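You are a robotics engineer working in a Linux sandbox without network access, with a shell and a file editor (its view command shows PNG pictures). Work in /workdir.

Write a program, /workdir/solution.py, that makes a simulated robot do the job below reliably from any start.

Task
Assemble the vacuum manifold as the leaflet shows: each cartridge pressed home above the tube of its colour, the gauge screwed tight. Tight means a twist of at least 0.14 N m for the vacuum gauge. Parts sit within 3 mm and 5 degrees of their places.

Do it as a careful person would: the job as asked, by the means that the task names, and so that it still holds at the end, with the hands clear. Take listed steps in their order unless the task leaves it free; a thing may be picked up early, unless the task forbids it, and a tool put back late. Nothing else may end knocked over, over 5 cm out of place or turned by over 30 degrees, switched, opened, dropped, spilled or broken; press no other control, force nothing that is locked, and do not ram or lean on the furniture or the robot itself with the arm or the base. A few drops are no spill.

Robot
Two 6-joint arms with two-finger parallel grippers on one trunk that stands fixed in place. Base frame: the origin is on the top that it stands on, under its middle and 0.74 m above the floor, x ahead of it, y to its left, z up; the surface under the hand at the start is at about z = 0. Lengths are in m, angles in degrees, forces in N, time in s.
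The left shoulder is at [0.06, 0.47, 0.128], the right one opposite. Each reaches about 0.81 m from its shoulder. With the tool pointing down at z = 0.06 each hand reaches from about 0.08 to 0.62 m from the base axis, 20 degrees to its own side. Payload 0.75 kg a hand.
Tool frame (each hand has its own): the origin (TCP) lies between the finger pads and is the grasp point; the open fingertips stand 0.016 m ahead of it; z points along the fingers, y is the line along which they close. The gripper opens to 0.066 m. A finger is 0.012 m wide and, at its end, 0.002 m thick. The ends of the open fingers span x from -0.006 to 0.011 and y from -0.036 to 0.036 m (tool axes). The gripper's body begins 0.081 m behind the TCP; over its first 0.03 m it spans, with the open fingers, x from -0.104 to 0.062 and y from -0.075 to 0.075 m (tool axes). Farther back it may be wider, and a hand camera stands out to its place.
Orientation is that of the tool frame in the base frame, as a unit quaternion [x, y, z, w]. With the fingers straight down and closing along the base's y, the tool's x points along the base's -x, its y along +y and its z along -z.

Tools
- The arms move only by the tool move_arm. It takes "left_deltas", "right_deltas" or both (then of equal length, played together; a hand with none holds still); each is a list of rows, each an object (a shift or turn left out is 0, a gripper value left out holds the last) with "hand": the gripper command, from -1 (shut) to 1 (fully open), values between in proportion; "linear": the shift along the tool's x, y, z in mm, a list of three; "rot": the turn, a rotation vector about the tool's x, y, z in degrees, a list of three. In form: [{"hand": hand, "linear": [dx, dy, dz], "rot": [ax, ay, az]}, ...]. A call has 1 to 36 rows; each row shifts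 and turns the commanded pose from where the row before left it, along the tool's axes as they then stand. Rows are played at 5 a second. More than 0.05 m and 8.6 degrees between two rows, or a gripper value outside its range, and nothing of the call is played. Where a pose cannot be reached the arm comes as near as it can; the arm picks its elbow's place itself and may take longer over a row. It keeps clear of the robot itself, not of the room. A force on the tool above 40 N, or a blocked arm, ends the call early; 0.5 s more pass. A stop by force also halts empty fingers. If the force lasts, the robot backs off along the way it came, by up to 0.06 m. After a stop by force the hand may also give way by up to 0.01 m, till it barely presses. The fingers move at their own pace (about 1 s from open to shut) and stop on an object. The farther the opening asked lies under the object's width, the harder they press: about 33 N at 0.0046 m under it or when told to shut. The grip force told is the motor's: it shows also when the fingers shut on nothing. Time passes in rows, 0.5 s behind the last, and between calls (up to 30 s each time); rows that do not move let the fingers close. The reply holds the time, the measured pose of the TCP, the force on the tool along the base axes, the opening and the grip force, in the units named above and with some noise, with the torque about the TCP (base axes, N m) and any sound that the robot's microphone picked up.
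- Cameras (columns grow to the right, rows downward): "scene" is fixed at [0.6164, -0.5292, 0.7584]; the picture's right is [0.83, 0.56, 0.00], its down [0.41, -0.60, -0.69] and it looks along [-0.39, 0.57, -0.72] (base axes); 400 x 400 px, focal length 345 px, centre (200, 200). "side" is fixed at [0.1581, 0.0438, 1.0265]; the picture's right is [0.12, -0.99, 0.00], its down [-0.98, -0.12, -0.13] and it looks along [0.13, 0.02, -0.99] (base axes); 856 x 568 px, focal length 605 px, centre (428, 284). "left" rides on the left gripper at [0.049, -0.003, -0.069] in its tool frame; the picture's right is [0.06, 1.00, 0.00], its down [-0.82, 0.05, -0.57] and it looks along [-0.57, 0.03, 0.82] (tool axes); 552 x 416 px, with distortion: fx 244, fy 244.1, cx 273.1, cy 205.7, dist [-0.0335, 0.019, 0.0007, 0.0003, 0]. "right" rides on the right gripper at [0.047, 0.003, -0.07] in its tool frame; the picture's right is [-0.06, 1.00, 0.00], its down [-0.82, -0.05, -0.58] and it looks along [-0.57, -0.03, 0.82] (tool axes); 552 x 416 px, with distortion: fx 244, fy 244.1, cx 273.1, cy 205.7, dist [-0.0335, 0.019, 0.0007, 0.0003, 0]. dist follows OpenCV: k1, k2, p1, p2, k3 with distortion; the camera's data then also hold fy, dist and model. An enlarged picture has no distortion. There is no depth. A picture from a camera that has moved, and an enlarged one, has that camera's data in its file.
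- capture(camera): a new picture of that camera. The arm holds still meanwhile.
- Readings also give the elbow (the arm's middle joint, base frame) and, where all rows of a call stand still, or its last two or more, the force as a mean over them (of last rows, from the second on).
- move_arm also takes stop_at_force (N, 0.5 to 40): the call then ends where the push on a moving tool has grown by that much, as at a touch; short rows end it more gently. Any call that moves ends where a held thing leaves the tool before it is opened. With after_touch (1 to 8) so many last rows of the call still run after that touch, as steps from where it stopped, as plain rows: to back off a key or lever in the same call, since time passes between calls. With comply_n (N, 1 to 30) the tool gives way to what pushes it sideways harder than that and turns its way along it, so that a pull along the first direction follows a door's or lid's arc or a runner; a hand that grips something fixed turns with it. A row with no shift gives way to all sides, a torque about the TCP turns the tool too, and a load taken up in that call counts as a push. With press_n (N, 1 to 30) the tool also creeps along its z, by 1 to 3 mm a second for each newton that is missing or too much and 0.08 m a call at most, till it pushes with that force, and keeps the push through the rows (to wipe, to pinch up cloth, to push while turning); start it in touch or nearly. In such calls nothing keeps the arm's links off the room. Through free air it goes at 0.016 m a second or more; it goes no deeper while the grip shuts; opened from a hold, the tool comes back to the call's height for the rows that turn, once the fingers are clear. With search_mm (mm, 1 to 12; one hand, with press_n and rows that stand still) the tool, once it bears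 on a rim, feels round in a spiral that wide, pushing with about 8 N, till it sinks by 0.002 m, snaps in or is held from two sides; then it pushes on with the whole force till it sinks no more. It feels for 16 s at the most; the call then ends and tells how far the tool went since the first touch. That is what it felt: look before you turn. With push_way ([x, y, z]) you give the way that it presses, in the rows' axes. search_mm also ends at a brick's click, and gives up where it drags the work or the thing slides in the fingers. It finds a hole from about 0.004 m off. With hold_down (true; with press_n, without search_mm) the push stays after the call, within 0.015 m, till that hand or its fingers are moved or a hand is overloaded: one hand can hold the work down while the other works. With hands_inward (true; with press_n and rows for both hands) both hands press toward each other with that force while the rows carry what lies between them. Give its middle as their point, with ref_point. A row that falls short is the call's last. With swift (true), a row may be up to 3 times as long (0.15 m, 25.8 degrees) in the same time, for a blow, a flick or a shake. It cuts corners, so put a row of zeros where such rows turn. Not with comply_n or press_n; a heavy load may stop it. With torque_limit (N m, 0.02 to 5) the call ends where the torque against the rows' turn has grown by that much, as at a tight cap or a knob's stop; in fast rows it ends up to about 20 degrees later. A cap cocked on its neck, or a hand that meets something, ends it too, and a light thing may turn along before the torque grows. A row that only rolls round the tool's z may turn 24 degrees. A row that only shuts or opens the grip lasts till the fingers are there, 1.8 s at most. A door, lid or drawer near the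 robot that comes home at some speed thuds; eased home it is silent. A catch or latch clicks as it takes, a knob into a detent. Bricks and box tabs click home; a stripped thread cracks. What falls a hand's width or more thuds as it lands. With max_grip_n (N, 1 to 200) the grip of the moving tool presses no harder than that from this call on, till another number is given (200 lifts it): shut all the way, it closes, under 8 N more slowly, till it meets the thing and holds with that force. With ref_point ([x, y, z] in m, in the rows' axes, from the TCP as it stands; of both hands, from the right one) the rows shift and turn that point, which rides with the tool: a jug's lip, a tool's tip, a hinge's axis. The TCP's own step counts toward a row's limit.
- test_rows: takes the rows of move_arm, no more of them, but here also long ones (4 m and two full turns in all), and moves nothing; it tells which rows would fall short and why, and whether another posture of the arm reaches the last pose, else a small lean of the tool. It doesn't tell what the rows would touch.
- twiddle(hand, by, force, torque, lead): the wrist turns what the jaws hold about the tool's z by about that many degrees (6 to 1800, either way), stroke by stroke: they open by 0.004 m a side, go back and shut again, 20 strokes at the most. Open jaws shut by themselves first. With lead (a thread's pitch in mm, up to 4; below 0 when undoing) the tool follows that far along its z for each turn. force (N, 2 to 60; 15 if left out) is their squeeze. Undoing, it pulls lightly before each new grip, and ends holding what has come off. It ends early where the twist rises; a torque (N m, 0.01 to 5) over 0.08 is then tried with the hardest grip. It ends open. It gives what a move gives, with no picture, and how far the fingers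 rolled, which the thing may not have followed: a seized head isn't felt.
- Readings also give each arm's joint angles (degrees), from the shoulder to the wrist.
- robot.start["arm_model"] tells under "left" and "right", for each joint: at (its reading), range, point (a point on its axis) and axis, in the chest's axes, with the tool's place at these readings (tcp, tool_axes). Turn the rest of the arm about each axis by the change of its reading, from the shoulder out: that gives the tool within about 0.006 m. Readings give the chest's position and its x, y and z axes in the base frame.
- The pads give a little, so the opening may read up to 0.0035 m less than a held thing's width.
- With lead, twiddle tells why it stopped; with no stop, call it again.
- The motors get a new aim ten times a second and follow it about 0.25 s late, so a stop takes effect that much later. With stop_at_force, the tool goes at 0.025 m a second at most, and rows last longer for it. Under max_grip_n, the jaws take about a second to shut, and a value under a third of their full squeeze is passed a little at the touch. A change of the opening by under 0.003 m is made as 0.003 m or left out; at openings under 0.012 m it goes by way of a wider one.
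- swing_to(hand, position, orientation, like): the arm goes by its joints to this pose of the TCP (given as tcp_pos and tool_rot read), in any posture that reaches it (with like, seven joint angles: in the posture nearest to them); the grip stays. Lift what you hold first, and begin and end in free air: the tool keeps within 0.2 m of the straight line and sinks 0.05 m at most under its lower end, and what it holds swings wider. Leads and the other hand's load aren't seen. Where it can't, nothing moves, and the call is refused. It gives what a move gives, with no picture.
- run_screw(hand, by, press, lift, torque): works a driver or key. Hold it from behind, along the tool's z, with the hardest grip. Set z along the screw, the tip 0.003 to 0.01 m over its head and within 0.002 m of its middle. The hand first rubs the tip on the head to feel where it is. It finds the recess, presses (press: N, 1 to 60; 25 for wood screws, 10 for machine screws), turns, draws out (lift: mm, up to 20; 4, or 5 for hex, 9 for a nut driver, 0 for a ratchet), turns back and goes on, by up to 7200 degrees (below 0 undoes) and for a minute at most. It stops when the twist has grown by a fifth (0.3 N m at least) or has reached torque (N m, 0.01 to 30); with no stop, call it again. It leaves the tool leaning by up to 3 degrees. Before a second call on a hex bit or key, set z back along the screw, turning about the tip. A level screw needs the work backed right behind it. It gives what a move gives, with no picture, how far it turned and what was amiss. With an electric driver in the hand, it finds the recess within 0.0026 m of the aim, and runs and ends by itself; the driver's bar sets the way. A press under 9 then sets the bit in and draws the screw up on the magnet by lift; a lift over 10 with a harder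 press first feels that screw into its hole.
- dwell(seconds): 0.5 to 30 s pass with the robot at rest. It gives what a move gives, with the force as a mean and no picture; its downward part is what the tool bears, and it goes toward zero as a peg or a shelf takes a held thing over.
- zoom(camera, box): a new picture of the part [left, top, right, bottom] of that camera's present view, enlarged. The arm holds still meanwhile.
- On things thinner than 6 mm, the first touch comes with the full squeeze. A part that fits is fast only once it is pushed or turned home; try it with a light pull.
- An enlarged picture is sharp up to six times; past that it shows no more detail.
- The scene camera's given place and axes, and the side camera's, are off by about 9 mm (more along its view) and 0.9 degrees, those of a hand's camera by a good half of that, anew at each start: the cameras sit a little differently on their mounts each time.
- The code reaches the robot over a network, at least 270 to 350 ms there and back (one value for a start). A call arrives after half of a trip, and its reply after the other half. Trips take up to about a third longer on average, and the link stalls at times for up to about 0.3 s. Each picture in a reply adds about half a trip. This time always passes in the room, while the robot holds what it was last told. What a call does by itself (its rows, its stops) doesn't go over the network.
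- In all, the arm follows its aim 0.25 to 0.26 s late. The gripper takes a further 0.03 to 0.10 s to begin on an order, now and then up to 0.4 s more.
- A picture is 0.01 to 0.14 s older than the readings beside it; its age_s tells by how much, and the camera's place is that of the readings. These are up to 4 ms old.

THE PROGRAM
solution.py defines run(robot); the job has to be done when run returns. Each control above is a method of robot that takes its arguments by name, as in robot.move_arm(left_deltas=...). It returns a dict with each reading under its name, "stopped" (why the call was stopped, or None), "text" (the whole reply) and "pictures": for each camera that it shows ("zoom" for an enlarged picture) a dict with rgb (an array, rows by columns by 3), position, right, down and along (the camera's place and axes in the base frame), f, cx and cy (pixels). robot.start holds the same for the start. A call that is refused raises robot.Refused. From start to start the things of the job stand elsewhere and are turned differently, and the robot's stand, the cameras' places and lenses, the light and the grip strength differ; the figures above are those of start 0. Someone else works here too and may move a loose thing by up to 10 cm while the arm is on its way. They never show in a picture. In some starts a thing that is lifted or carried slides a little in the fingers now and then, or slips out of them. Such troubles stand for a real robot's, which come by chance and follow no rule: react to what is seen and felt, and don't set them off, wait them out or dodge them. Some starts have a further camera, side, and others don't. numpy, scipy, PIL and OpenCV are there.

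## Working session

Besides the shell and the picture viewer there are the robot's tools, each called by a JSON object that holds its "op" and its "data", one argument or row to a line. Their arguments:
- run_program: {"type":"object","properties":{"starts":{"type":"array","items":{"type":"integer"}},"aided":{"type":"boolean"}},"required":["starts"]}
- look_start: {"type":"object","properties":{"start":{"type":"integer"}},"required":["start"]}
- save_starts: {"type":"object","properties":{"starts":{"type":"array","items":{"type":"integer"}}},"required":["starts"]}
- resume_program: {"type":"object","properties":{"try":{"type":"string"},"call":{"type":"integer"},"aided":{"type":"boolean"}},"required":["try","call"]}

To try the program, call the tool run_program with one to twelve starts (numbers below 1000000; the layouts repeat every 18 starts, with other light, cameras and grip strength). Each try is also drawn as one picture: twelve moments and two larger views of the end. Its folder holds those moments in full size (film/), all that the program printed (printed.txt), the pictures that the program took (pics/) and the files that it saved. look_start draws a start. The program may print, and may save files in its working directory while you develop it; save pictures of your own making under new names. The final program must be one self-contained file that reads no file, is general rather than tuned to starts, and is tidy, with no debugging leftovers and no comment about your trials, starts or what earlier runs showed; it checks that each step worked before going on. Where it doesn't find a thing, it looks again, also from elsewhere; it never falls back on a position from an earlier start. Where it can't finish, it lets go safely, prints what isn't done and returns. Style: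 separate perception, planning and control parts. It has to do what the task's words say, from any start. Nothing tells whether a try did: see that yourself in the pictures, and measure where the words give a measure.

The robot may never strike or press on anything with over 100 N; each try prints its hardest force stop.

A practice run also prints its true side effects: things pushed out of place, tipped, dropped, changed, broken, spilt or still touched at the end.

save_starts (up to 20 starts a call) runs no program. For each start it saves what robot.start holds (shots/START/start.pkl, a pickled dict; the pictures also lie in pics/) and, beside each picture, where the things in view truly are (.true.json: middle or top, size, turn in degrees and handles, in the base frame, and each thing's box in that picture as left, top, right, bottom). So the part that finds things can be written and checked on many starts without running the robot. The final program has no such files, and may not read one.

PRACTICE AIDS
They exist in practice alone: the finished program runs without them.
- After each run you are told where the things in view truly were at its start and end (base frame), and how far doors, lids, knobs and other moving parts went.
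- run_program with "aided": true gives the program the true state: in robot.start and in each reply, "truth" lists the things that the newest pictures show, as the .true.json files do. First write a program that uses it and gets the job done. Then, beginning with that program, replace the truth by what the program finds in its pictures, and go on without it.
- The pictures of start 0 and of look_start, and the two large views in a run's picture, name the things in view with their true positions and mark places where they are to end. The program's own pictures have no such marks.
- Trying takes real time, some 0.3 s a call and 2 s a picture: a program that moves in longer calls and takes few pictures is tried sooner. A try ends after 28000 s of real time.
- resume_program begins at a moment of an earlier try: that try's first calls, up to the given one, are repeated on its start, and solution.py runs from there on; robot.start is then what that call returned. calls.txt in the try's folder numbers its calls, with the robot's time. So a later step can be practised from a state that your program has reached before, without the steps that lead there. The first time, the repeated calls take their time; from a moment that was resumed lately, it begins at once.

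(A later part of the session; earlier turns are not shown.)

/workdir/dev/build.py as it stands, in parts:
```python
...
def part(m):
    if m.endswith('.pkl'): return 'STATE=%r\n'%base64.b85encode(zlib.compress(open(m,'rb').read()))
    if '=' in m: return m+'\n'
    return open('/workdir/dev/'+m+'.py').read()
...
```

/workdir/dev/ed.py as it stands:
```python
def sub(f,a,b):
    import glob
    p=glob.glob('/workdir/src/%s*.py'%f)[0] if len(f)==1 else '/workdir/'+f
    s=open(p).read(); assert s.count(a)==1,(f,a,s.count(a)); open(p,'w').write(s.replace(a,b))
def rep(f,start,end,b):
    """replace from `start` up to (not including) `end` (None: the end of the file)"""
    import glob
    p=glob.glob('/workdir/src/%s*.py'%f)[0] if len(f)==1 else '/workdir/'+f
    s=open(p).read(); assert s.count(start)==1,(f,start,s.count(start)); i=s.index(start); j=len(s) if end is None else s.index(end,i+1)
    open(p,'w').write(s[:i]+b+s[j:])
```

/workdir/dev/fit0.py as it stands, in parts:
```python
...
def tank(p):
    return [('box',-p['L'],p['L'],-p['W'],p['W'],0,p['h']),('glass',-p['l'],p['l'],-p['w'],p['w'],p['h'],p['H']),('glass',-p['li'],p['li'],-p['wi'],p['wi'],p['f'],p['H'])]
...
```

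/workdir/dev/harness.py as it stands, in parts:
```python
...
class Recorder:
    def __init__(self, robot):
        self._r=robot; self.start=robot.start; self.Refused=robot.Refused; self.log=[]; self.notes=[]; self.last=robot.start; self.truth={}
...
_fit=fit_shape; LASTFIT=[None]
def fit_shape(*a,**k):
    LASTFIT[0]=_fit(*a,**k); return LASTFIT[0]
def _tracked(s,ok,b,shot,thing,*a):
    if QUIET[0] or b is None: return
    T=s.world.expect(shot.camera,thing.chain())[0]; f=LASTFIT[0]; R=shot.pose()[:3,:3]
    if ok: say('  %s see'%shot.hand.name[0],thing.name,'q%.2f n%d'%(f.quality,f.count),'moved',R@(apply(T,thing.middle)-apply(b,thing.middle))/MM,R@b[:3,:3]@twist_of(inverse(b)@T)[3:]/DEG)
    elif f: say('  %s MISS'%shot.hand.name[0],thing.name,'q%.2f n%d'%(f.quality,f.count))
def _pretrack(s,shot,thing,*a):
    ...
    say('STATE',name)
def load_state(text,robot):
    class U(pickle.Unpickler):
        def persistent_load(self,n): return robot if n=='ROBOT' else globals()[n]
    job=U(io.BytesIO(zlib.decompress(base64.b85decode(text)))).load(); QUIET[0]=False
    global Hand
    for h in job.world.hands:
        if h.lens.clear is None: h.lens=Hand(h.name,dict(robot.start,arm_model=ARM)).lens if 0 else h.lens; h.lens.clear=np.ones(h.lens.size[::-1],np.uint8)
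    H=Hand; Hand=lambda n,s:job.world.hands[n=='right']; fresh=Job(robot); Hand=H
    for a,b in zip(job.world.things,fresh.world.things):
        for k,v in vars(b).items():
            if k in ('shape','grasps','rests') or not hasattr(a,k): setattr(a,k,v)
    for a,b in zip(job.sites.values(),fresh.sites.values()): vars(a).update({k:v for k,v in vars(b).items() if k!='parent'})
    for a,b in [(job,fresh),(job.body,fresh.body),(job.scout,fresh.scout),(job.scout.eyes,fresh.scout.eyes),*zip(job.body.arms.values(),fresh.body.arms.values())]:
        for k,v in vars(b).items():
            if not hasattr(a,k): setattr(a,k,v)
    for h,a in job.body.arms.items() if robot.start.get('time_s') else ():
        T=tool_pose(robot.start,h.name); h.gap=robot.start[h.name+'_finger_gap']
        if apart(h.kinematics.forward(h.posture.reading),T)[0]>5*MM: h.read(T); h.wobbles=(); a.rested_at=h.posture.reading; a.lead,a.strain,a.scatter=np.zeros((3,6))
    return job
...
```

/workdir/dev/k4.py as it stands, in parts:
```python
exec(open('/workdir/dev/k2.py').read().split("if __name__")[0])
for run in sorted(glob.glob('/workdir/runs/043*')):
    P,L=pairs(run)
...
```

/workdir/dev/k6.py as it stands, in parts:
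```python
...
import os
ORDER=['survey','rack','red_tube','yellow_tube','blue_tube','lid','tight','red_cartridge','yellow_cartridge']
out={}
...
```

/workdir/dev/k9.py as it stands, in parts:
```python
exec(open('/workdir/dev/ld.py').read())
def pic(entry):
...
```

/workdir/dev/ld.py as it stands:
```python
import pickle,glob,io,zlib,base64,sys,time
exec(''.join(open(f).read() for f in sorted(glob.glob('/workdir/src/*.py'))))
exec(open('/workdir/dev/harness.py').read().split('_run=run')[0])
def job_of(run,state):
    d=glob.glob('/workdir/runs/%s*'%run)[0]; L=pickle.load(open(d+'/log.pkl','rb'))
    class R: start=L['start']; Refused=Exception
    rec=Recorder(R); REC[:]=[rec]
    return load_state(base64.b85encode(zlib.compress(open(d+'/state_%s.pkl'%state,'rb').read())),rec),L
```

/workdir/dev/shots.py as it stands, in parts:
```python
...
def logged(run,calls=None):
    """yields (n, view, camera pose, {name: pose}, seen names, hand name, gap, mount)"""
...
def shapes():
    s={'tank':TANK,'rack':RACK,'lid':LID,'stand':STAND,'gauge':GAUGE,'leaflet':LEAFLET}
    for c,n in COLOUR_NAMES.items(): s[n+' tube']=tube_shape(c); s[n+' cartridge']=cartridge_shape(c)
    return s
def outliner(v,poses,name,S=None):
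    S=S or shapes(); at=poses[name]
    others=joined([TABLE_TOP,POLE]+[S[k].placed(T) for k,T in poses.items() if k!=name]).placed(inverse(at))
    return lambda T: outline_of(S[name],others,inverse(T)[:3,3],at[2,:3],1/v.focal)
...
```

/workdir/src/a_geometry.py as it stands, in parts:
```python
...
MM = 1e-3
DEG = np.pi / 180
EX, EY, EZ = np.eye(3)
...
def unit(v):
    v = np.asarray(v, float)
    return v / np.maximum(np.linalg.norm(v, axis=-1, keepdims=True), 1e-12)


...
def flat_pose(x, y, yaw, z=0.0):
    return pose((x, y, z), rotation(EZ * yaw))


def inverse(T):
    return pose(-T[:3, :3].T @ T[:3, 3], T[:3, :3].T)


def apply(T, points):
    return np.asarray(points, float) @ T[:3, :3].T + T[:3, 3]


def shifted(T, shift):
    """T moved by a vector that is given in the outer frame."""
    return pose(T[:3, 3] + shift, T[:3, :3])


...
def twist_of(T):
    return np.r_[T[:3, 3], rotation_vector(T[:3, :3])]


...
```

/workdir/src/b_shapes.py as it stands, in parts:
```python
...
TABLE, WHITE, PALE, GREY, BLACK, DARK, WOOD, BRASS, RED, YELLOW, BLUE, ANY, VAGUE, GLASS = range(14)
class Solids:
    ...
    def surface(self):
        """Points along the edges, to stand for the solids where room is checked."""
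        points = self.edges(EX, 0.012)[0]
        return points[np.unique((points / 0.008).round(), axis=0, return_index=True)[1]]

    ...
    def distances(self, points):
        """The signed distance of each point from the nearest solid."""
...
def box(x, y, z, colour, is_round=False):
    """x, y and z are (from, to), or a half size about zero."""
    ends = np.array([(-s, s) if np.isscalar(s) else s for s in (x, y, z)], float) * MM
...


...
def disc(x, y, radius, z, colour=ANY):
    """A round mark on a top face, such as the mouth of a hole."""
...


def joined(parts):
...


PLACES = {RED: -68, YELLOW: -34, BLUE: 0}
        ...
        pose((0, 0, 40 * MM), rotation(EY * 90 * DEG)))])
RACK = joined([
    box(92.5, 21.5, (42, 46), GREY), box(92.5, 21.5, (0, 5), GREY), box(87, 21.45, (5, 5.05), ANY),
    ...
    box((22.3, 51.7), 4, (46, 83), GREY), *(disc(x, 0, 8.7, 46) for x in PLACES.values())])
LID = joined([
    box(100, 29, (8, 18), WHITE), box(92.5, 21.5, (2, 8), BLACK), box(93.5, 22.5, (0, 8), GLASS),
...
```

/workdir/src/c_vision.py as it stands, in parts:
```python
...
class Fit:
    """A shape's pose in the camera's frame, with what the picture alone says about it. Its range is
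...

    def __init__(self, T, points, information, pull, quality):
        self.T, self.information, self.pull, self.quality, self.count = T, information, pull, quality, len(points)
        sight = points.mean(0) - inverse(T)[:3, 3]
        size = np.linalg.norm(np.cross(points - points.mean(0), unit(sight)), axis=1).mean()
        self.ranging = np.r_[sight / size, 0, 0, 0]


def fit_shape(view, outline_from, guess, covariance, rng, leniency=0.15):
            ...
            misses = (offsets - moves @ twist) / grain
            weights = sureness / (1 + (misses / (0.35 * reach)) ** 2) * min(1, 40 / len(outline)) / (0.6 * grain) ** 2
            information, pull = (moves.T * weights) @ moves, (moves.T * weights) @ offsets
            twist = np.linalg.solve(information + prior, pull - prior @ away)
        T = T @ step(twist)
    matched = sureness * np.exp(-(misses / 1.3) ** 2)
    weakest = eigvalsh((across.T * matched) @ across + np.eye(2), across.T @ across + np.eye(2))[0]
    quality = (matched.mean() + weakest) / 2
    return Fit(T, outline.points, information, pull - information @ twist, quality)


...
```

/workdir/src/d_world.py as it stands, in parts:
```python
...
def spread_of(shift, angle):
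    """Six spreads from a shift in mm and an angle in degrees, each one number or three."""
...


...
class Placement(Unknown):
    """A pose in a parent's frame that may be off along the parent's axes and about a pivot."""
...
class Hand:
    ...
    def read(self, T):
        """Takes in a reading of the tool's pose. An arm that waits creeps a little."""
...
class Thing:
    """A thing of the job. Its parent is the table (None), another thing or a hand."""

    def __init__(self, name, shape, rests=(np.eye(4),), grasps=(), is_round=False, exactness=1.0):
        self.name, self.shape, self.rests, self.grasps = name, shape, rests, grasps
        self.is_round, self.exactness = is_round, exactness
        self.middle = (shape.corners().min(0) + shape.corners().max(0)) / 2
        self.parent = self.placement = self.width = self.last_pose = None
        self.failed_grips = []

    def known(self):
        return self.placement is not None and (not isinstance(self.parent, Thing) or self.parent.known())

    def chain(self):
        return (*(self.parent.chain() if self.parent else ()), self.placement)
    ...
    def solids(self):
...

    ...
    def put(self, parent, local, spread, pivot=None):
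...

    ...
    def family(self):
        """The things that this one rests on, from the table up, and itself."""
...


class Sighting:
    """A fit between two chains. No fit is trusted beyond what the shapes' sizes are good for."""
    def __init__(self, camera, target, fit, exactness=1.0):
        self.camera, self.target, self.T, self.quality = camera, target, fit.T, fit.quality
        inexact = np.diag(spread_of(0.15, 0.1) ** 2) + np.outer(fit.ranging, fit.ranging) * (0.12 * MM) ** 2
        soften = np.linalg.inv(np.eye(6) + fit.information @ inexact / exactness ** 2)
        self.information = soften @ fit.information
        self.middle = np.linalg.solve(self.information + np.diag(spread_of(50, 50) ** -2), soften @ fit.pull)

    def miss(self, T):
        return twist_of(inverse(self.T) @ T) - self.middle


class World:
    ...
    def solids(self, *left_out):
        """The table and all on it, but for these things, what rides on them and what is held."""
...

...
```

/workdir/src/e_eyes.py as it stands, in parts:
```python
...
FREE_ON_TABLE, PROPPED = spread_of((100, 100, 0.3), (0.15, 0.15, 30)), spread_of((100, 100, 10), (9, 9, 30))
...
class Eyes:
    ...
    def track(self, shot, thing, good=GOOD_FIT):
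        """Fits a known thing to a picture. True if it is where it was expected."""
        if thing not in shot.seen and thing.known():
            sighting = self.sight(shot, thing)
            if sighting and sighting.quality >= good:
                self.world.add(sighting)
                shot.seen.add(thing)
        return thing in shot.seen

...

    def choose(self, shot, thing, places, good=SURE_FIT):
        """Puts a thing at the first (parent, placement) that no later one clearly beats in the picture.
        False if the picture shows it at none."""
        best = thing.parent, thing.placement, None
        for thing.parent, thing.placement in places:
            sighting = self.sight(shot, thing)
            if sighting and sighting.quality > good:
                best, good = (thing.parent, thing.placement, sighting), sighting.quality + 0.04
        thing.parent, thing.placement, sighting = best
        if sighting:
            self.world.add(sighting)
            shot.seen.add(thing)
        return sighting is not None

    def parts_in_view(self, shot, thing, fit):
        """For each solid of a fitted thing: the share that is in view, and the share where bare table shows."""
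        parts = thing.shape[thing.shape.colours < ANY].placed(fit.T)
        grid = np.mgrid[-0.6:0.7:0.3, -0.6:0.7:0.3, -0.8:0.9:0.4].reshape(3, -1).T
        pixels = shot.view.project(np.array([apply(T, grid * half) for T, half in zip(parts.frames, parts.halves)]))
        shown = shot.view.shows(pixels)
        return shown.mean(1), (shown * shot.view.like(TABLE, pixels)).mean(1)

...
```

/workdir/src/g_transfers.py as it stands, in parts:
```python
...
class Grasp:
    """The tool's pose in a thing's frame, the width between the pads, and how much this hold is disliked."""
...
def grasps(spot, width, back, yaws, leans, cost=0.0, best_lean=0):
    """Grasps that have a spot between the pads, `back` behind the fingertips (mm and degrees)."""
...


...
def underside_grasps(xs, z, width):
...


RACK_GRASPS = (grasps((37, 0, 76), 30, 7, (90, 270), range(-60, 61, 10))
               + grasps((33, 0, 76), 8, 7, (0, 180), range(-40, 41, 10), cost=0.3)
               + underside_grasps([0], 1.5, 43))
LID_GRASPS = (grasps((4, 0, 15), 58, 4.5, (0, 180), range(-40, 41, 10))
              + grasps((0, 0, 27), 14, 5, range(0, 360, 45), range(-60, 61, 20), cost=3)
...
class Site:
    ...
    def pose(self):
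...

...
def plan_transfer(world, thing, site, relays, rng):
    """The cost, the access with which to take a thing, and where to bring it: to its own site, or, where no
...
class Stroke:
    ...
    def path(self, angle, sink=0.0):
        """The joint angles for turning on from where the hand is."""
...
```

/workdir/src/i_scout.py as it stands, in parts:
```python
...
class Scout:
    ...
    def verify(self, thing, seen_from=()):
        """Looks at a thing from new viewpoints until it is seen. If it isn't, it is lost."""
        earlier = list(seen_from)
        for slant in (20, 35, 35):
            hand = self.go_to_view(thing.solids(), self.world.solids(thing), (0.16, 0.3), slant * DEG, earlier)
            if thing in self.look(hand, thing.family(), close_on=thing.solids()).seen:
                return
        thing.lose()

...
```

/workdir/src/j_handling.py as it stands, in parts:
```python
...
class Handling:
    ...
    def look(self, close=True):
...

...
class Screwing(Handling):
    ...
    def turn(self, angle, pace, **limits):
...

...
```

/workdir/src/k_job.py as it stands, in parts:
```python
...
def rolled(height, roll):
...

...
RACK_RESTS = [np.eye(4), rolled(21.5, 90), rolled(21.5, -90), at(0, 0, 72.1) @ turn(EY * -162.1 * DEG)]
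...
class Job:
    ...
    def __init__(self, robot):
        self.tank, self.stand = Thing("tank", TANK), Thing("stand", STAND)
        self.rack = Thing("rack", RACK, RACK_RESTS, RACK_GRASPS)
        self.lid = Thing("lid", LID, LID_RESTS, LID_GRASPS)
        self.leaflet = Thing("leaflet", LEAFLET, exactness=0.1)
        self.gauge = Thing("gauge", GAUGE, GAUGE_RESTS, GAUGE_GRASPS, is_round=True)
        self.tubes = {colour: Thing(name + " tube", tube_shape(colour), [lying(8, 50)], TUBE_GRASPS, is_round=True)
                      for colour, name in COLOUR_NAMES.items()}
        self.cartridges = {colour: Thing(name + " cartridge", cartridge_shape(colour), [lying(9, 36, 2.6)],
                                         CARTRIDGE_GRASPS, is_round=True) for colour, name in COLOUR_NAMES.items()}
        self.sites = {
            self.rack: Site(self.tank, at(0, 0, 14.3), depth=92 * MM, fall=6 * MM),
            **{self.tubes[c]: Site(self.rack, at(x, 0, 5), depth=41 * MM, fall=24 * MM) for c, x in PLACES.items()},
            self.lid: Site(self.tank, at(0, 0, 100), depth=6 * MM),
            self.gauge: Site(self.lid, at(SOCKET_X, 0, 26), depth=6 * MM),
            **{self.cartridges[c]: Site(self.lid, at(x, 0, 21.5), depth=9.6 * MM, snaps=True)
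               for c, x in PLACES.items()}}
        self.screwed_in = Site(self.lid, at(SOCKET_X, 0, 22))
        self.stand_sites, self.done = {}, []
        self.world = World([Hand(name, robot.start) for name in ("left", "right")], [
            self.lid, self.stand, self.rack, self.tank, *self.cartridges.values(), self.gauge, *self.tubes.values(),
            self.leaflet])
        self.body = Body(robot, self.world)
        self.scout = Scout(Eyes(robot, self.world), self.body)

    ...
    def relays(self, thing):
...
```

View /workdir/pics/t.png

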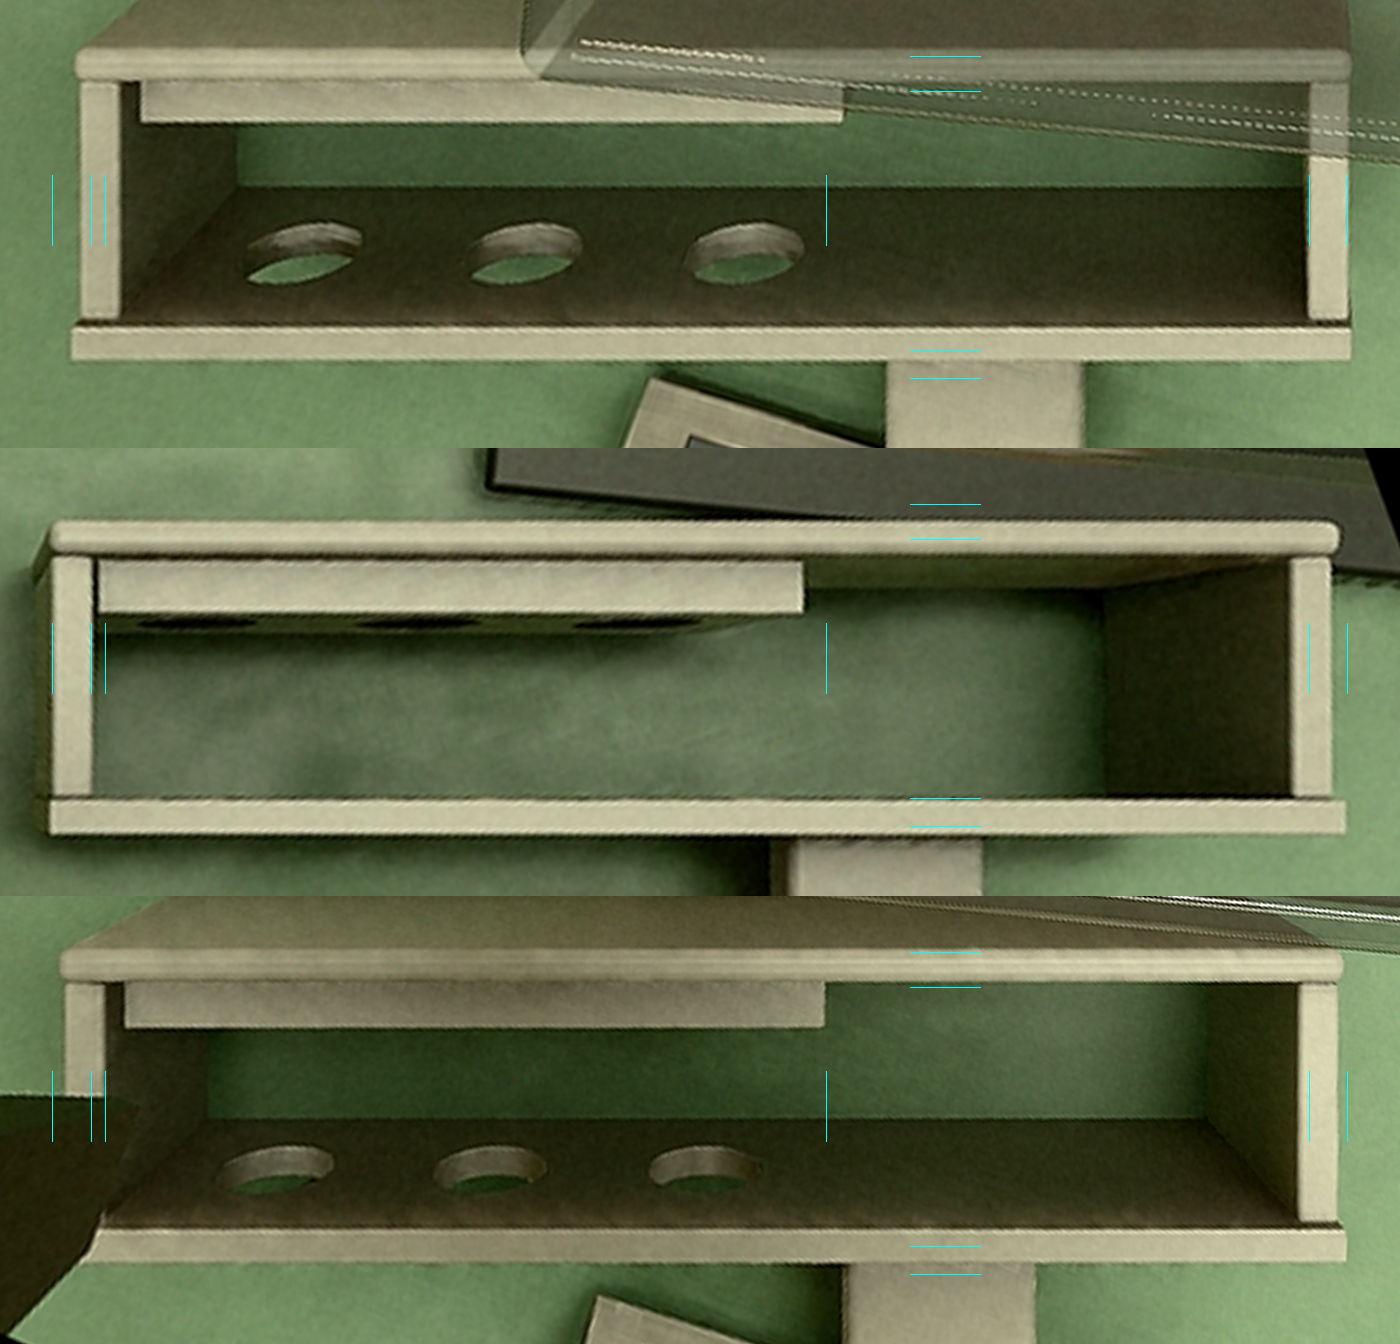

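```bash
cd /workdir; cat > dev/k11.py <<'EOF'
exec(open('/workdir/dev/shots.py').read())
def rack(z0,z1,xi,xo,wy):
    return joined([
    box(92.5, 21.5, (z0, z1), GREY), box(92.5, 21.5, (0, 5), GREY), box(xi, 21.45, (5, 5.05), ANY),
    box((-85, 18), 16.5, (5, 13), ANY), box((xi, xo), wy, (5, z0), GREY), box((-xo, -xi), wy, (5, z0), GREY),
    box((22.3, 51.7), 4, (z1, 83), GREY), *(disc(x, 0, 8.7, z1) for x in PLACES.values())])
U=[];V=[]
for run in ('045_start108','045_start110','045_start112','045_start114','045_start118','044_start99'):
    for n,v,cam,poses,seen,*_ in logged(run,range(0,125)):
        if 'rack' in seen and 'rack' in poses: v.rgb=None; U.append((v,cam,poses))
        if len(U)%8==7: U.append(U[-1]); break
for n,v,cam,poses,seen,*_ in logged('045_start113',(53,56,59,62,65,68)):
    T=flat_pose(0,0,np.arctan2(-0.971,-0.238))@rolled(21.5,-90); poses['rack']=shifted(T,np.array([0.4727,0.2237,0.0215])-apply(T,np.array([0,0,23*MM]))); V.append((v,cam,poses))
print(len(U))
def q(shape,v,cam,poses):
    S=shapes(); S['rack']=shape
    f=fit_shape(v,outliner(v,poses,'rack',S),inverse(cam)@poses['rack'],np.diag(spread_of(2,1.5)**2),np.random.default_rng(0),0.6)
    return (f.quality,apply(cam@f.T,np.array([0,0,23*MM]))[2]/MM-apply(poses['rack'],np.array([0,0,23*MM]))[2]/MM) if f else (0,0)
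for a in [(42,46,87,92.5,21.5),(40,45,87,92.5,21.5),(40,45,86,92,21.5),(40,45,86,92,21),(40.5,45.5,86,92,21),(41,46,86,92,21),(40,45,86.3,92,20.5)]:
    u=np.array([q(rack(*a),*x) for x in U]); w=np.array([q(rack(*a),*x) for x in V])
    print(a,'upright q %.3f min %.2f dz %.2f sd %.2f'%(u[:,0].mean(),u[:,0].min(),u[:,1].mean(),u[:,1].std()),'side',w[:,0].round(2).tolist(),w[:,1].round(1).tolist(),flush=True)
EOF
export OMP_NUM_THREADS=1 OPENBLAS_NUM_THREADS=1; python3 dev/k11.py
```

```text
48
(42, 46, 87, 92.5, 21.5) upright q 0.753 min 0.43 dz 0.12 sd 0.38 side [0.63, 0.73, 0.63, 0.66, 0.6, 0.68] [-6.4, -3.7, -3.7, -3.8, -3.3, -3.8]
(40, 45, 87, 92.5, 21.5) upright q 0.724 min 0.00 dz 1.01 sd 0.43 side [0.68, 0.78, 0.6, 0.65, 0.69, 0.7] [-4.2, 0.1, -1.0, -0.8, -0.9, -0.8]
(40, 45, 86, 92, 21.5) upright q 0.722 min 0.00 dz 1.01 sd 0.44 side [0.72, 0.84, 0.71, 0.7, 0.79, 0.74] [-3.8, 0.6, -1.2, -1.0, -1.4, -0.5]
(40, 45, 86, 92, 21) upright q 0.717 min 0.00 dz 0.99 sd 0.44 side [0.7, 0.85, 0.76, 0.7, 0.86, 0.73] [-3.4, 0.6, -1.0, -0.9, -1.3, -0.4]
(40.5, 45.5, 86, 92, 21) upright q 0.725 min 0.00 dz 0.54 sd 0.43 side [0.73, 0.86, 0.78, 0.72, 0.78, 0.75] [-3.8, -1.3, -1.5, -1.6, -0.8, -1.6]
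(41, 46, 86, 92, 21) upright q 0.734 min 0.00 dz 0.13 sd 0.39 side [0.73, 0.81, 0.76, 0.72, 0.73, 0.75] [-4.1, -2.9, -2.0, -2.4, -2.1, -2.1]
(40, 45, 86.3, 92, 20.5) upright q 0.712 min 0.00 dz 0.99 sd 0.45 side [0.74, 0.84, 0.76, 0.7, 0.84, 0.74] [-3.4, 0.6, -0.9, -1.0, -1.0, -0.6]
```

```bash
cd /workdir; python3 - <<'EOF'
s=open('dev/k11.py').read()
s=s.replace("def rack(z0,z1,xi,xo,wy):","def rack(b0,b1,z0,z1,xi,xo,wy):").replace("(0, 5), GREY), box(xi, 21.45, (5, 5.05), ANY)","(b0, b1), GREY), box(xi, 21.45, (b1, b1+.05), ANY)").replace("(5, z0)","(b1, z0)")
s=s[:s.index("for a in [")]+"for a in [(0,5,42,46,87,92.5,21.5),(1,6,41,46,87,92.5,21.5),(1,6,41,46,86.5,92.5,21.5),(1,6,41,46,86,92,21.5),(0.5,5.5,41,46,86.5,92.5,21.5),(0,5,41,46,86.5,92.5,21.5)]:\n"+s[s.index("    u=np.array"):]
open('dev/k11.py','w').write(s)
EOF
export OMP_NUM_THREADS=1 OPENBLAS_NUM_THREADS=1; python3 dev/k11.py
```

```text
48
(0, 5, 42, 46, 87, 92.5, 21.5) upright q 0.753 min 0.43 dz 0.12 sd 0.38 side [0.63, 0.73, 0.63, 0.66, 0.6, 0.68] [-6.4, -3.7, -3.7, -3.8, -3.3, -3.8]
(1, 6, 41, 46, 87, 92.5, 21.5) upright q 0.742 min 0.00 dz 0.13 sd 0.38 side [0.69, 0.79, 0.61, 0.65, 0.7, 0.7] [-4.4, 0.3, -1.5, -0.6, -1.0, -1.5]
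(1, 6, 41, 46, 86.5, 92.5, 21.5) upright q 0.742 min 0.00 dz 0.13 sd 0.38 side [0.74, 0.82, 0.64, 0.67, 0.8, 0.72] [-4.2, 0.4, -1.6, -0.9, -2.1, -1.4]
(1, 6, 41, 46, 86, 92, 21.5) upright q 0.739 min 0.00 dz 0.12 sd 0.38 side [0.75, 0.85, 0.73, 0.71, 0.77, 0.74] [-3.9, 0.6, -1.4, -0.9, -0.2, -0.8]
(0.5, 5.5, 41, 46, 86.5, 92.5, 21.5) upright q 0.742 min 0.00 dz 0.12 sd 0.38 side [0.74, 0.84, 0.7, 0.7, 0.85, 0.73] [-4.8, -1.5, -2.4, -2.3, -3.4, -1.8]
(0, 5, 41, 46, 86.5, 92.5, 21.5) upright q 0.742 min 0.00 dz 0.13 sd 0.38 side [0.72, 0.8, 0.71, 0.71, 0.71, 0.69] [-5.6, -3.4, -3.0, -3.1, -2.4, -2.9]
```

```bash
cd /workdir; grep -n "\.count\b" src/*.py | head; cat > /tmp/e.py <<'EOF'
exec(open('/workdir/dev/ed.py').read())
rep('b','RACK = joined([','LID = joined([','''HANDLE = box((22.3, 51.7), 4, (46, 83), GREY)
RACK = joined([
    box(92.5, 21.5, (41, 46), GREY), box(92.5, 21.5, (1, 6), GREY), box(86, 21.45, (6, 6.05), ANY),
    box((-85, 18), 16.5, (6, 13), ANY), box((86, 92), 21.5, (6, 41), GREY), box((-92, -86), 21.5, (6, 41), GREY),
    HANDLE, *(disc(x, 0, 8.7, 46) for x in PLACES.values())])
''')
rep('c','    def __init__(self, T, points, information, pull, quality):','def fit_shape','''    def __init__(self, T, points, matched, information, pull, quality):
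        self.T, self.points, self.matched = T, points, matched
        self.information, self.pull, self.quality = information, pull, quality
        sight = points.mean(0) - inverse(T)[:3, 3]
        size = np.linalg.norm(np.cross(points - points.mean(0), unit(sight)), axis=1).mean()
        self.ranging = np.r_[sight / size, 0, 0, 0]

    def quality_of(self, part):
        """How well the edges of one part of the shape were found, from 0 to 1."""
        matched = self.matched[part.distances(self.points) < 0.2 * MM]
        return matched.sum() / max(len(matched), 12)


''')
sub('c','return Fit(T, outline.points, information,','return Fit(T, outline.points, matched, information,')
sub('dev/harness.py',"(f.quality,f.count),'moved'","(f.quality,len(f.points)),'moved'")
sub('dev/harness.py',"'q%.2f n%d'%(f.quality,f.count))","'q%.2f n%d'%(f.quality,len(f.points)))")
EOF
python3 /tmp/e.py; cat > dev/k12.py <<'EOF'
exec(open('/workdir/dev/shots.py').read())
def go(run,calls,fix=None,most=99):
  for n,v,cam,poses,seen,hand,gap,mount in logged(run,calls):
    if 'rack' not in poses or not fix and 'rack' not in seen: continue
    if fix is not None and fix is not False: poses['rack']=fix[0]
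    out=[]
    for ax in (0*EX,EX,EY,EZ):
        P=dict(poses); P['rack']=poses['rack']@pose((0,0,23.5*MM))@turn(ax*np.pi)@pose((0,0,-23.5*MM))
        f=fit_shape(v,outliner(v,P,'rack'),inverse(cam)@P['rack'],np.diag(spread_of(2,2)**2),np.random.default_rng(0),0.6)
        out.append('%.2f/%.2f'%(f.quality,f.quality_of(HANDLE)) if f else '-')
    print(run,n,out); most-=1
    if not most: break
T=flat_pose(0,0,np.arctan2(-0.971,-0.238))@rolled(21.5,-90); T=shifted(T,np.array([0.4727,0.2237,0.0215])-apply(T,np.array([0,0,23*MM])))
go('045_start113',range(50,112),[T])
for r in ('045_start108','045_start110','045_start112','045_start114'): go(r,range(0,50),None,5)
EOF
export OMP_NUM_THREADS=1 OPENBLAS_NUM_THREADS=1; python3 dev/k12.py
```

```text
src/c_vision.py:203:        self.T, self.information, self.pull, self.quality, self.count = T, information, pull, quality, len(points)
src/e_eyes.py:89:        if self.finger_fits.count(shot.hand) < 3:
045_start113 53 ['0.76/0.69', '0.73/0.12', '0.74/0.08', '0.66/0.10']
045_start113 56 ['0.84/0.85', '0.70/0.06', '0.72/0.14', '0.71/0.11']
045_start113 59 ['0.76/0.61', '0.62/0.06', '0.61/0.04', '0.62/0.13']
045_start113 62 ['0.71/0.58', '0.63/0.11', '0.72/0.12', '0.77/0.00']
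045_start113 65 ['0.77/0.77', '0.70/0.18', '0.68/0.09', '0.63/0.16']
045_start113 68 ['0.72/0.65', '0.61/0.16', '0.58/0.06', '0.77/0.00']
045_start113 71 ['0.78/0.66', '0.60/0.12', '0.65/0.08', '0.67/0.06']
045_start113 74 ['0.71/0.58', '0.65/0.16', '0.64/0.11', '0.73/0.00']
045_start113 77 ['0.74/0.81', '0.69/0.13', '0.69/0.07', '0.66/0.15']
045_start113 80 ['0.73/0.69', '0.58/0.28', '0.75/0.06', '0.79/0.00']
045_start113 83 ['0.77/0.72', '0.65/0.14', '0.62/0.04', '0.65/0.17']
045_start113 86 ['0.73/0.57', '0.57/0.09', '0.65/0.15', '0.85/0.00']
045_start113 89 ['0.68/0.38', '0.67/0.08', '0.67/0.08', '0.67/0.03']
045_start113 92 ['0.68/0.70', '0.64/0.20', '0.62/0.09', '0.80/0.00']
045_start113 95 ['0.78/0.52', '0.66/0.10', '0.64/0.13', '0.53/0.03']
045_start113 98 ['0.53/0.37', '0.65/0.05', '0.68/0.06', '0.60/0.00']
045_start113 101 ['0.74/0.61', '0.59/0.08', '0.64/0.06', '0.67/0.07']
045_start113 104 ['0.71/0.65', '0.60/0.20', '0.62/0.14', '0.72/0.00']
045_start113 107 ['0.76/0.78', '0.66/0.07', '0.66/0.04', '0.64/0.15']
045_start113 110 ['0.76/0.57', '0.64/0.19', '0.60/0.05', '0.90/0.00']
045_start108 41 ['0.68/0.46', '0.50/0.00', '0.50/0.00', '0.47/0.14']
045_start108 43 ['0.77/0.59', '0.46/0.00', '0.46/0.00', '0.51/0.18']
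045_start108 48 ['0.75/0.48', '0.44/0.00', '0.43/0.00', '0.34/0.09']
045_start110 41 ['0.76/0.69', '0.75/0.00', '0.75/0.00', '0.55/0.11']
045_start110 43 ['0.75/0.39', '0.48/0.00', '0.53/0.00', '0.49/0.03']
045_start110 47 ['0.82/0.48', '0.46/0.00', '0.46/0.00', '0.49/0.15']
045_start112 41 ['0.79/0.86', '0.47/0.00', '0.47/0.00', '0.55/0.19']
045_start112 43 ['0.73/0.29', '0.52/0.00', '0.20/0.00', '0.49/0.10']
045_start112 47 ['0.77/0.29', '0.16/0.00', '0.28/0.00', '0.55/0.14']
045_start114 41 ['0.56/0.52', '0.54/0.00', '0.54/0.00', '0.38/0.10']
045_start114 43 ['0.54/0.50', '0.55/0.00', '0.56/0.00', '0.38/0.07']
```

```bash
cd /workdir; cat > /tmp/e.py <<'EOF'
exec(open('/workdir/dev/ed.py').read())
sub('b','''    HANDLE, *(disc(x, 0, 8.7, 46) for x in PLACES.values())])
''','''    HANDLE, *(disc(x, 0, 8.7, 46) for x in PLACES.values())])
RACK_TWINS = [pose(23.5 * MM * EZ) @ turn(axis * np.pi) @ pose(-23.5 * MM * EZ) for axis in np.eye(3)]
''')
sub('d','''    """A thing of the job. Its parent is the table (None), another thing or a hand."""

    def __init__(self, name, shape, rests=(np.eye(4),), grasps=(), is_round=False, exactness=1.0):
        self.name, self.shape, self.rests, self.grasps = name, shape, rests, grasps
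        self.is_round, self.exactness = is_round, exactness
''','''    """A thing of the job. Its parent is the table (None), another thing or a hand. Its twins are
    turned poses that differ from its own only in where one part, its mark, is."""

    def __init__(self, name, shape, rests=(np.eye(4),), grasps=(), is_round=False, exactness=1.0, twins=(), mark=None):
        self.name, self.shape, self.rests, self.grasps = name, shape, rests, grasps
        self.is_round, self.exactness, self.twins, self.mark = is_round, exactness, twins, mark
''')
sub('d','self.camera, self.target, self.T, self.quality = camera, target, fit.T, fit.quality','self.camera, self.target, self.fit = camera, target, fit')
sub('d','return twist_of(inverse(self.T) @ T) - self.middle','return twist_of(inverse(self.fit.T) @ T) - self.middle')
sub('e','if sighting and sighting.quality >= good:','if sighting and sighting.fit.quality >= good:')
rep('e','    def choose(self','        thing.parent, thing.placement, sighting = best','''    def choose(self, shot, thing, places, good=SURE_FIT, judge=lambda fit: fit.quality):
        """Puts a thing at the first (parent, placement) that no later one clearly beats in the picture.
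        False if the picture shows it at none."""
        best = thing.parent, thing.placement, None
        for thing.parent, thing.placement in places:
            sighting = self.sight(shot, thing)
            if sighting and judge(sighting.fit) > good:
                best, good = (thing.parent, thing.placement, sighting), judge(sighting.fit) + 0.04
''')
sub('e','''    def parts_in_view(''','''    def tell_from_twins(self, shot, thing):
        """Turns a loose thing over, or end for end, if its mark then shows better."""
        if thing.twins and thing.parent is None:
            twins = [(None, Placement(thing.pose() @ twin, spread_of(2, 2))) for twin in thing.twins]
            self.choose(shot, thing, [(None, thing.placement), *twins], 0.35, lambda fit: fit.quality_of(thing.mark))

    def parts_in_view(''')
sub('i','''            if thing in self.look(hand, thing.family(), close_on=thing.solids()).seen:
                return
''','''            shot = self.look(hand, thing.family(), close_on=thing.solids())
            if thing in shot.seen:
                return self.eyes.tell_from_twins(shot, thing)
''')
sub('k','Thing("rack", RACK, RACK_RESTS, RACK_GRASPS)','Thing("rack", RACK, RACK_RESTS, RACK_GRASPS, twins=RACK_TWINS, mark=HANDLE)')
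sub('dev/harness.py','''def load_state(text,robot):''','''def _fitof(s,n):
    if n!='fit': raise AttributeError(n)
    import types; return types.SimpleNamespace(T=s.T,quality=s.quality)
Sighting.__getattr__=_fitof
def load_state(text,robot):''')
EOF
python3 /tmp/e.py; grep -n "sighting\.\(T\|quality\)" src/*.py dev/harness.py
cat > dev/mc4.py <<'EOF'
exec(open('/workdir/dev/ld.py').read())
import os
# plan feasibility for a thing dropped near its carry path
name=sys.argv[1]; rests=eval(sys.argv[2]); N=int(sys.argv[3]); exec(sys.argv[4] if len(sys.argv)>4 else '')
tot=[]
for d in sorted(glob.glob('/workdir/runs/043*')+glob.glob('/workdir/runs/044*'))[:18]:
    run=os.path.basename(d); job,L=job_of(run,'blue_tube' if name=='lid' else 'survey'); del L; th=getattr(job,name); w=job.world
    rng=np.random.default_rng(int(run.split('start')[1])); a,b=th.pose()[:2,3],job.tank.pose()[:2,3]; out=[]
    while len(out)<N:
        k=rng.choice(rests); p=a+(b-a)*rng.uniform(0,1.1)+rng.normal(0,0.04,2); rest=th.rests[k]
        T=flat_pose(*p,rng.uniform(0,7))@shifted(rest,-apply(rest,th.middle)*(1,1,0))
        if w.solids(th)[1:].distances(apply(T,th.shape.surface())).min()<0.002 or job.tank.solids()[:1].distances(np.array([[*p,0]])).min()<0.01: continue
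        th.put(None,T,FREE_ON_TABLE); t=time.time(); r2=np.random.default_rng(0); job.scout.rng=r2; p=plan_transfer(w,th,job.sites[th],job.relays(th),r2)
        out.append('%d:%s %.0fs'%(k,'%.1f %s w%.0f %s'%(p[0],p[1].hand.name[0],p[1].grasp.width/MM,'direct' if p[2] is job.sites[th] else type(p[2]).__name__) if p else 'NONE',time.time()-t)); tot.append(p is not None)
    print(run[4:],' | '.join(out),flush=True)
print(np.mean(tot),len(tot))
EOF
export OMP_NUM_THREADS=1 OPENBLAS_NUM_THREADS=1; (timeout 560 python3 dev/mc4.py rack '[1,2]' 3 > /tmp/a.txt 2>&1 &  timeout 560 python3 dev/mc4.py rack '[0]' 4 > /tmp/b.txt 2>&1; wait); cat /tmp/a.txt /tmp/b.txt
```

```text
start84 2:NONE 0s | 2:NONE 0s | 1:NONE 0s
start85 2:2.2 l w30 Site 1s | 2:1.9 l w30 Site 1s | 2:2.0 l w30 Site 1s
start86 2:2.2 l w30 Site 1s | 1:NONE 0s | 1:2.7 l w30 direct 0s
start87 2:2.5 l w30 direct 0s | 1:2.0 l w30 Site 1s | 1:2.1 l w30 Site 1s
start88 1:2.4 l w30 Site 1s | 1:NONE 0s | 1:NONE 0s
start89 2:2.9 l w30 Site 1s | 2:2.5 l w30 direct 0s | 2:NONE 0s
start90 1:NONE 0s | 2:NONE 0s | 2:2.1 l w30 Site 1s
start91 1:2.7 l w30 direct 0s | 2:2.3 l w30 Site 1s | 2:2.3 l w30 Site 1s
start92 1:NONE 0s | 1:1.9 l w30 Site 1s | 1:NONE 0s
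start93 2:NONE 0s | 2:1.8 l w30 Site 0s | 1:2.4 l w30 Site 0s
start94 1:2.5 l w30 direct 0s | 1:2.2 l w30 Site 0s | 2:2.2 l w30 Site 1s
start95 2:NONE 0s | 1:1.8 l w30 Site 1s | 2:2.6 l w30 direct 0s
start100 1:NONE 0s | 1:2.5 l w30 Site 1s | 2:2.7 l w30 Site 0s
start101 1:3.7 l w30 Site 1s | 2:3.8 l w30 Site 1s | 1:4.4 l w30 Site 1s
start102 1:NONE 0s | 2:NONE 0s | 2:NONE 0s
start103 1:2.0 l w30 Site 1s | 2:2.7 l w30 Site 1s | 2:2.0 l w30 Site 1s
start104 1:2.8 l w30 Site 1s | 2:2.3 l w30 Site 1s | 2:2.6 l w30 Site 1s
start105 2:2.1 l w30 Site 0s | 1:2.0 l w30 Site 1s | 1:2.1 l w30 Site 1s
0.6851851851851852 54
start84 0:1.5 l w8 direct 0s | 0:0.3 r w30 direct 0s | 0:0.6 r w30 direct 0s | 0:0.3 r w30 direct 0s
start85 0:0.0 l w30 direct 0s | 0:0.0 l w30 direct 0s | 0:0.0 l w30 direct 0s | 0:0.0 l w30 direct 0s
start86 0:0.3 l w30 direct 0s | 0:0.3 l w30 direct 0s | 0:0.4 l w30 direct 0s | 0:0.3 l w30 direct 0s
start87 0:0.0 l w30 direct 0s | 0:0.0 l w30 direct 0s | 0:0.0 l w30 direct 0s | 0:0.1 l w30 direct 0s
start88 0:0.1 l w30 direct 0s | 0:0.5 l w8 direct 0s | 0:0.0 l w30 direct 0s | 0:0.1 l w30 direct 0s
start89 0:0.1 l w30 direct 0s | 0:0.1 l w30 direct 0s | 0:0.1 l w30 direct 0s | 0:0.0 l w30 direct 0s
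start90 0:0.1 l w30 direct 0s | 0:0.1 l w30 direct 0s | 0:0.1 l w30 direct 0s | 0:0.1 l w30 direct 0s
start91 0:0.1 l w30 direct 0s | 0:0.1 l w30 direct 0s | 0:0.1 l w30 direct 0s | 0:0.1 l w30 direct 0s
start92 0:0.1 l w30 direct 0s | 0:0.0 l w30 direct 0s | 0:0.1 l w30 direct 0s | 0:0.1 l w30 direct 0s
start93 0:0.0 l w30 direct 0s | 0:0.0 l w30 direct 0s | 0:0.0 l w30 direct 0s | 0:0.0 l w30 direct 0s
start94 0:0.0 l w30 direct 0s | 0:0.1 l w30 direct 0s | 0:0.1 l w30 direct 0s | 0:0.1 l w30 direct 0s
start95 0:0.0 l w30 direct 0s | 0:0.1 l w30 direct 0s | 0:0.1 l w30 direct 0s | 0:0.1 l w30 direct 0s
start100 0:0.2 r w30 direct 0s | 0:0.1 r w30 direct 0s | 0:0.4 l w30 direct 0s | 0:0.0 r w30 direct 0s
start101 0:1.9 l w8 direct 0s | 0:1.1 r w8 direct 0s | 0:3.4 l w30 Site 1s | 0:2.0 l w8 direct 0s
start102 0:1.6 l w30 Site 1s | 0:0.3 r w30 direct 0s | 0:1.9 r w8 direct 0s | 0:1.0 r w8 direct 0s
start103 0:0.1 l w30 direct 0s | 0:0.5 l w8 direct 0s | 0:0.0 l w30 direct 0s | 0:0.2 l w30 direct 0s
start104 0:0.3 l w30 direct 0s | 0:0.6 l w30 direct 0s | 0:0.6 l w30 direct 0s | 0:0.3 l w30 direct 0s
start105 0:0.0 l w30 direct 0s | 0:0.0 l w30 direct 0s | 0:0.0 l w30 direct 0s | 0:0.0 l w30 direct 0s
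1.0 72
```

```bash
cd /workdir; cat > /tmp/e.py <<'EOF'
exec(open('/workdir/dev/ed.py').read())
rep('g','RACK_GRASPS = ','LID_GRASPS = ','''def side_grasps(xs, y, z, width):
    """Grasps across the height of a thing that lies on either of its sides."""
    return [Grasp(turn(EX * side * 90 * DEG) @ grasp.T, grasp.width, grasp.cost) for side in (1, -1) for x in xs
            for grasp in grasps((x, side * z, y), width, 4, (0, 180), range(-40, 41, 20), cost=3 + abs(x) / 30)]


RACK_GRASPS = (grasps((37, 0, 76), 30, 7, (90, 270), range(-120, 121, 10))
               + grasps((33, 0, 76), 8, 7, (0, 180), range(-40, 41, 10), cost=0.3)
               + side_grasps([-50, 0, 50], 16, 23.5, 45) + underside_grasps([0], 1.5, 43))
''')
EOF
python3 /tmp/e.py; export OMP_NUM_THREADS=1 OPENBLAS_NUM_THREADS=1; (timeout 560 python3 dev/mc4.py rack '[1,2]' 4 > /tmp/a.txt 2>&1 &  timeout 560 python3 dev/mc4.py rack '[3]' 2 > /tmp/b.txt 2>&1; wait); cat /tmp/a.txt /tmp/b.txt
```

```text
start84 2:3.7 r w45 Site 16s | 2:6.8 l w45 Site 12s | 1:4.7 l w30 Site 2s | 1:2.1 l w30 Site 1s
start85 2:2.2 l w30 Site 1s | 2:1.9 l w30 Site 1s | 2:2.0 l w30 Site 1s | 2:2.1 l w30 Site 1s
start86 2:2.2 l w30 Site 1s | 1:3.8 l w30 Site 2s | 1:2.7 l w30 direct 0s | 2:2.3 l w30 Site 1s
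start87 2:2.5 l w30 direct 0s | 1:2.0 l w30 Site 1s | 1:2.1 l w30 Site 1s | 2:2.1 l w30 Site 1s
start88 1:2.4 l w30 Site 1s | 1:NONE 9s | 1:NONE 10s | 2:5.6 l w45 Site 10s
start89 2:2.9 l w30 Site 2s | 2:2.5 l w30 direct 0s | 2:2.8 l w30 Site 2s | 1:NONE 11s
start90 1:5.4 l w30 Site 17s | 2:NONE 6s | 2:2.1 l w30 Site 1s | 2:1.9 l w30 Site 1s
start91 1:2.7 l w30 direct 0s | 2:2.3 l w30 Site 1s | 2:2.3 l w30 Site 1s | 2:1.9 l w30 Site 1s
start92 1:3.6 l w30 Site 2s | 1:1.9 l w30 Site 1s | 1:3.6 l w30 Site 1s | 2:2.7 l w30 direct 0s
start93 2:3.6 l w30 Site 4s | 2:1.8 l w30 Site 1s | 1:2.4 l w30 Site 1s | 1:2.1 l w30 Site 1s
start94 1:2.5 l w30 direct 0s | 1:2.2 l w30 Site 1s | 2:2.2 l w30 Site 1s | 2:2.0 l w30 Site 1s
start95 2:2.8 l w30 Site 3s | 1:1.8 l w30 Site 1s | 2:2.6 l w30 direct 0s | 2:2.1 l w30 Site 2s
start100 1:5.8 l w45 Site 28s | 1:2.5 l w30 Site 1s | 2:2.7 l w30 Site 1s | 2:5.7 l w45 Site 10s
start101 1:3.7 l w30 Site 2s | 2:3.8 l w30 Site 2s | 1:4.4 l w30 Site 2s | 2:3.5 l w30 Site 2s
start102 1:3.7 r w45 Site 9s | 2:4.4 l w30 Site 4s | 2:4.3 l w30 Site 2s | 2:6.9 l w45 Site 11s
start103 1:2.0 l w30 Site 1s | 2:2.7 l w30 Site 1s | 2:2.0 l w30 Site 1s | 1:2.6 l w30 Site 1s
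start104 1:2.8 l w30 Site 1s | 2:2.3 l w30 Site 2s | 2:2.6 l w30 Site 1s | 1:5.5 l w45 Site 14s
start105 2:2.1 l w30 Site 1s | 1:2.0 l w30 Site 1s | 1:2.1 l w30 Site 1s | 2:2.5 l w30 direct 0s
0.9444444444444444 72
start84 3:NONE 0s | 3:1.4 l w43 Meeting 2s
start85 3:1.5 l w43 Meeting 2s | 3:1.4 l w43 Meeting 2s
start86 3:1.9 l w43 Meeting 2s | 3:1.8 l w43 Meeting 2s
start87 3:3.7 l w43 Meeting 2s | 3:3.7 l w43 Meeting 2s
start88 3:1.4 l w43 Meeting 3s | 3:1.5 l w43 Meeting 3s
start89 3:1.6 l w43 Meeting 2s | 3:2.9 l w43 Meeting 2s
start90 3:3.6 l w43 Meeting 2s | 3:3.3 l w43 Meeting 2s
start91 3:1.5 l w43 Meeting 3s | 3:1.4 l w43 Meeting 3s
start92 3:1.5 l w43 Meeting 3s | 3:1.6 l w43 Meeting 3s
start93 3:1.6 l w43 Meeting 3s | 3:1.6 l w43 Meeting 3s
start94 3:1.5 l w43 Meeting 2s | 3:1.5 l w43 Meeting 3s
start95 3:3.9 l w43 Meeting 3s | 3:3.9 l w43 Meeting 3s
start100 3:1.5 l w43 Meeting 2s | 3:1.4 l w43 Meeting 2s
start101 3:1.4 l w43 Meeting 2s | 3:1.4 l w43 Meeting 2s
start102 3:2.7 l w43 Meeting 2s | 3:1.4 l w43 Meeting 2s
start103 3:1.5 l w43 Meeting 2s | 3:1.5 l w43 Meeting 2s
start104 3:1.8 l w43 Meeting 2s | 3:1.8 l w43 Meeting 2s
start105 3:3.8 l w43 Meeting 2s | 3:3.7 l w43 Meeting 2s
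0.9722222222222222 36
```

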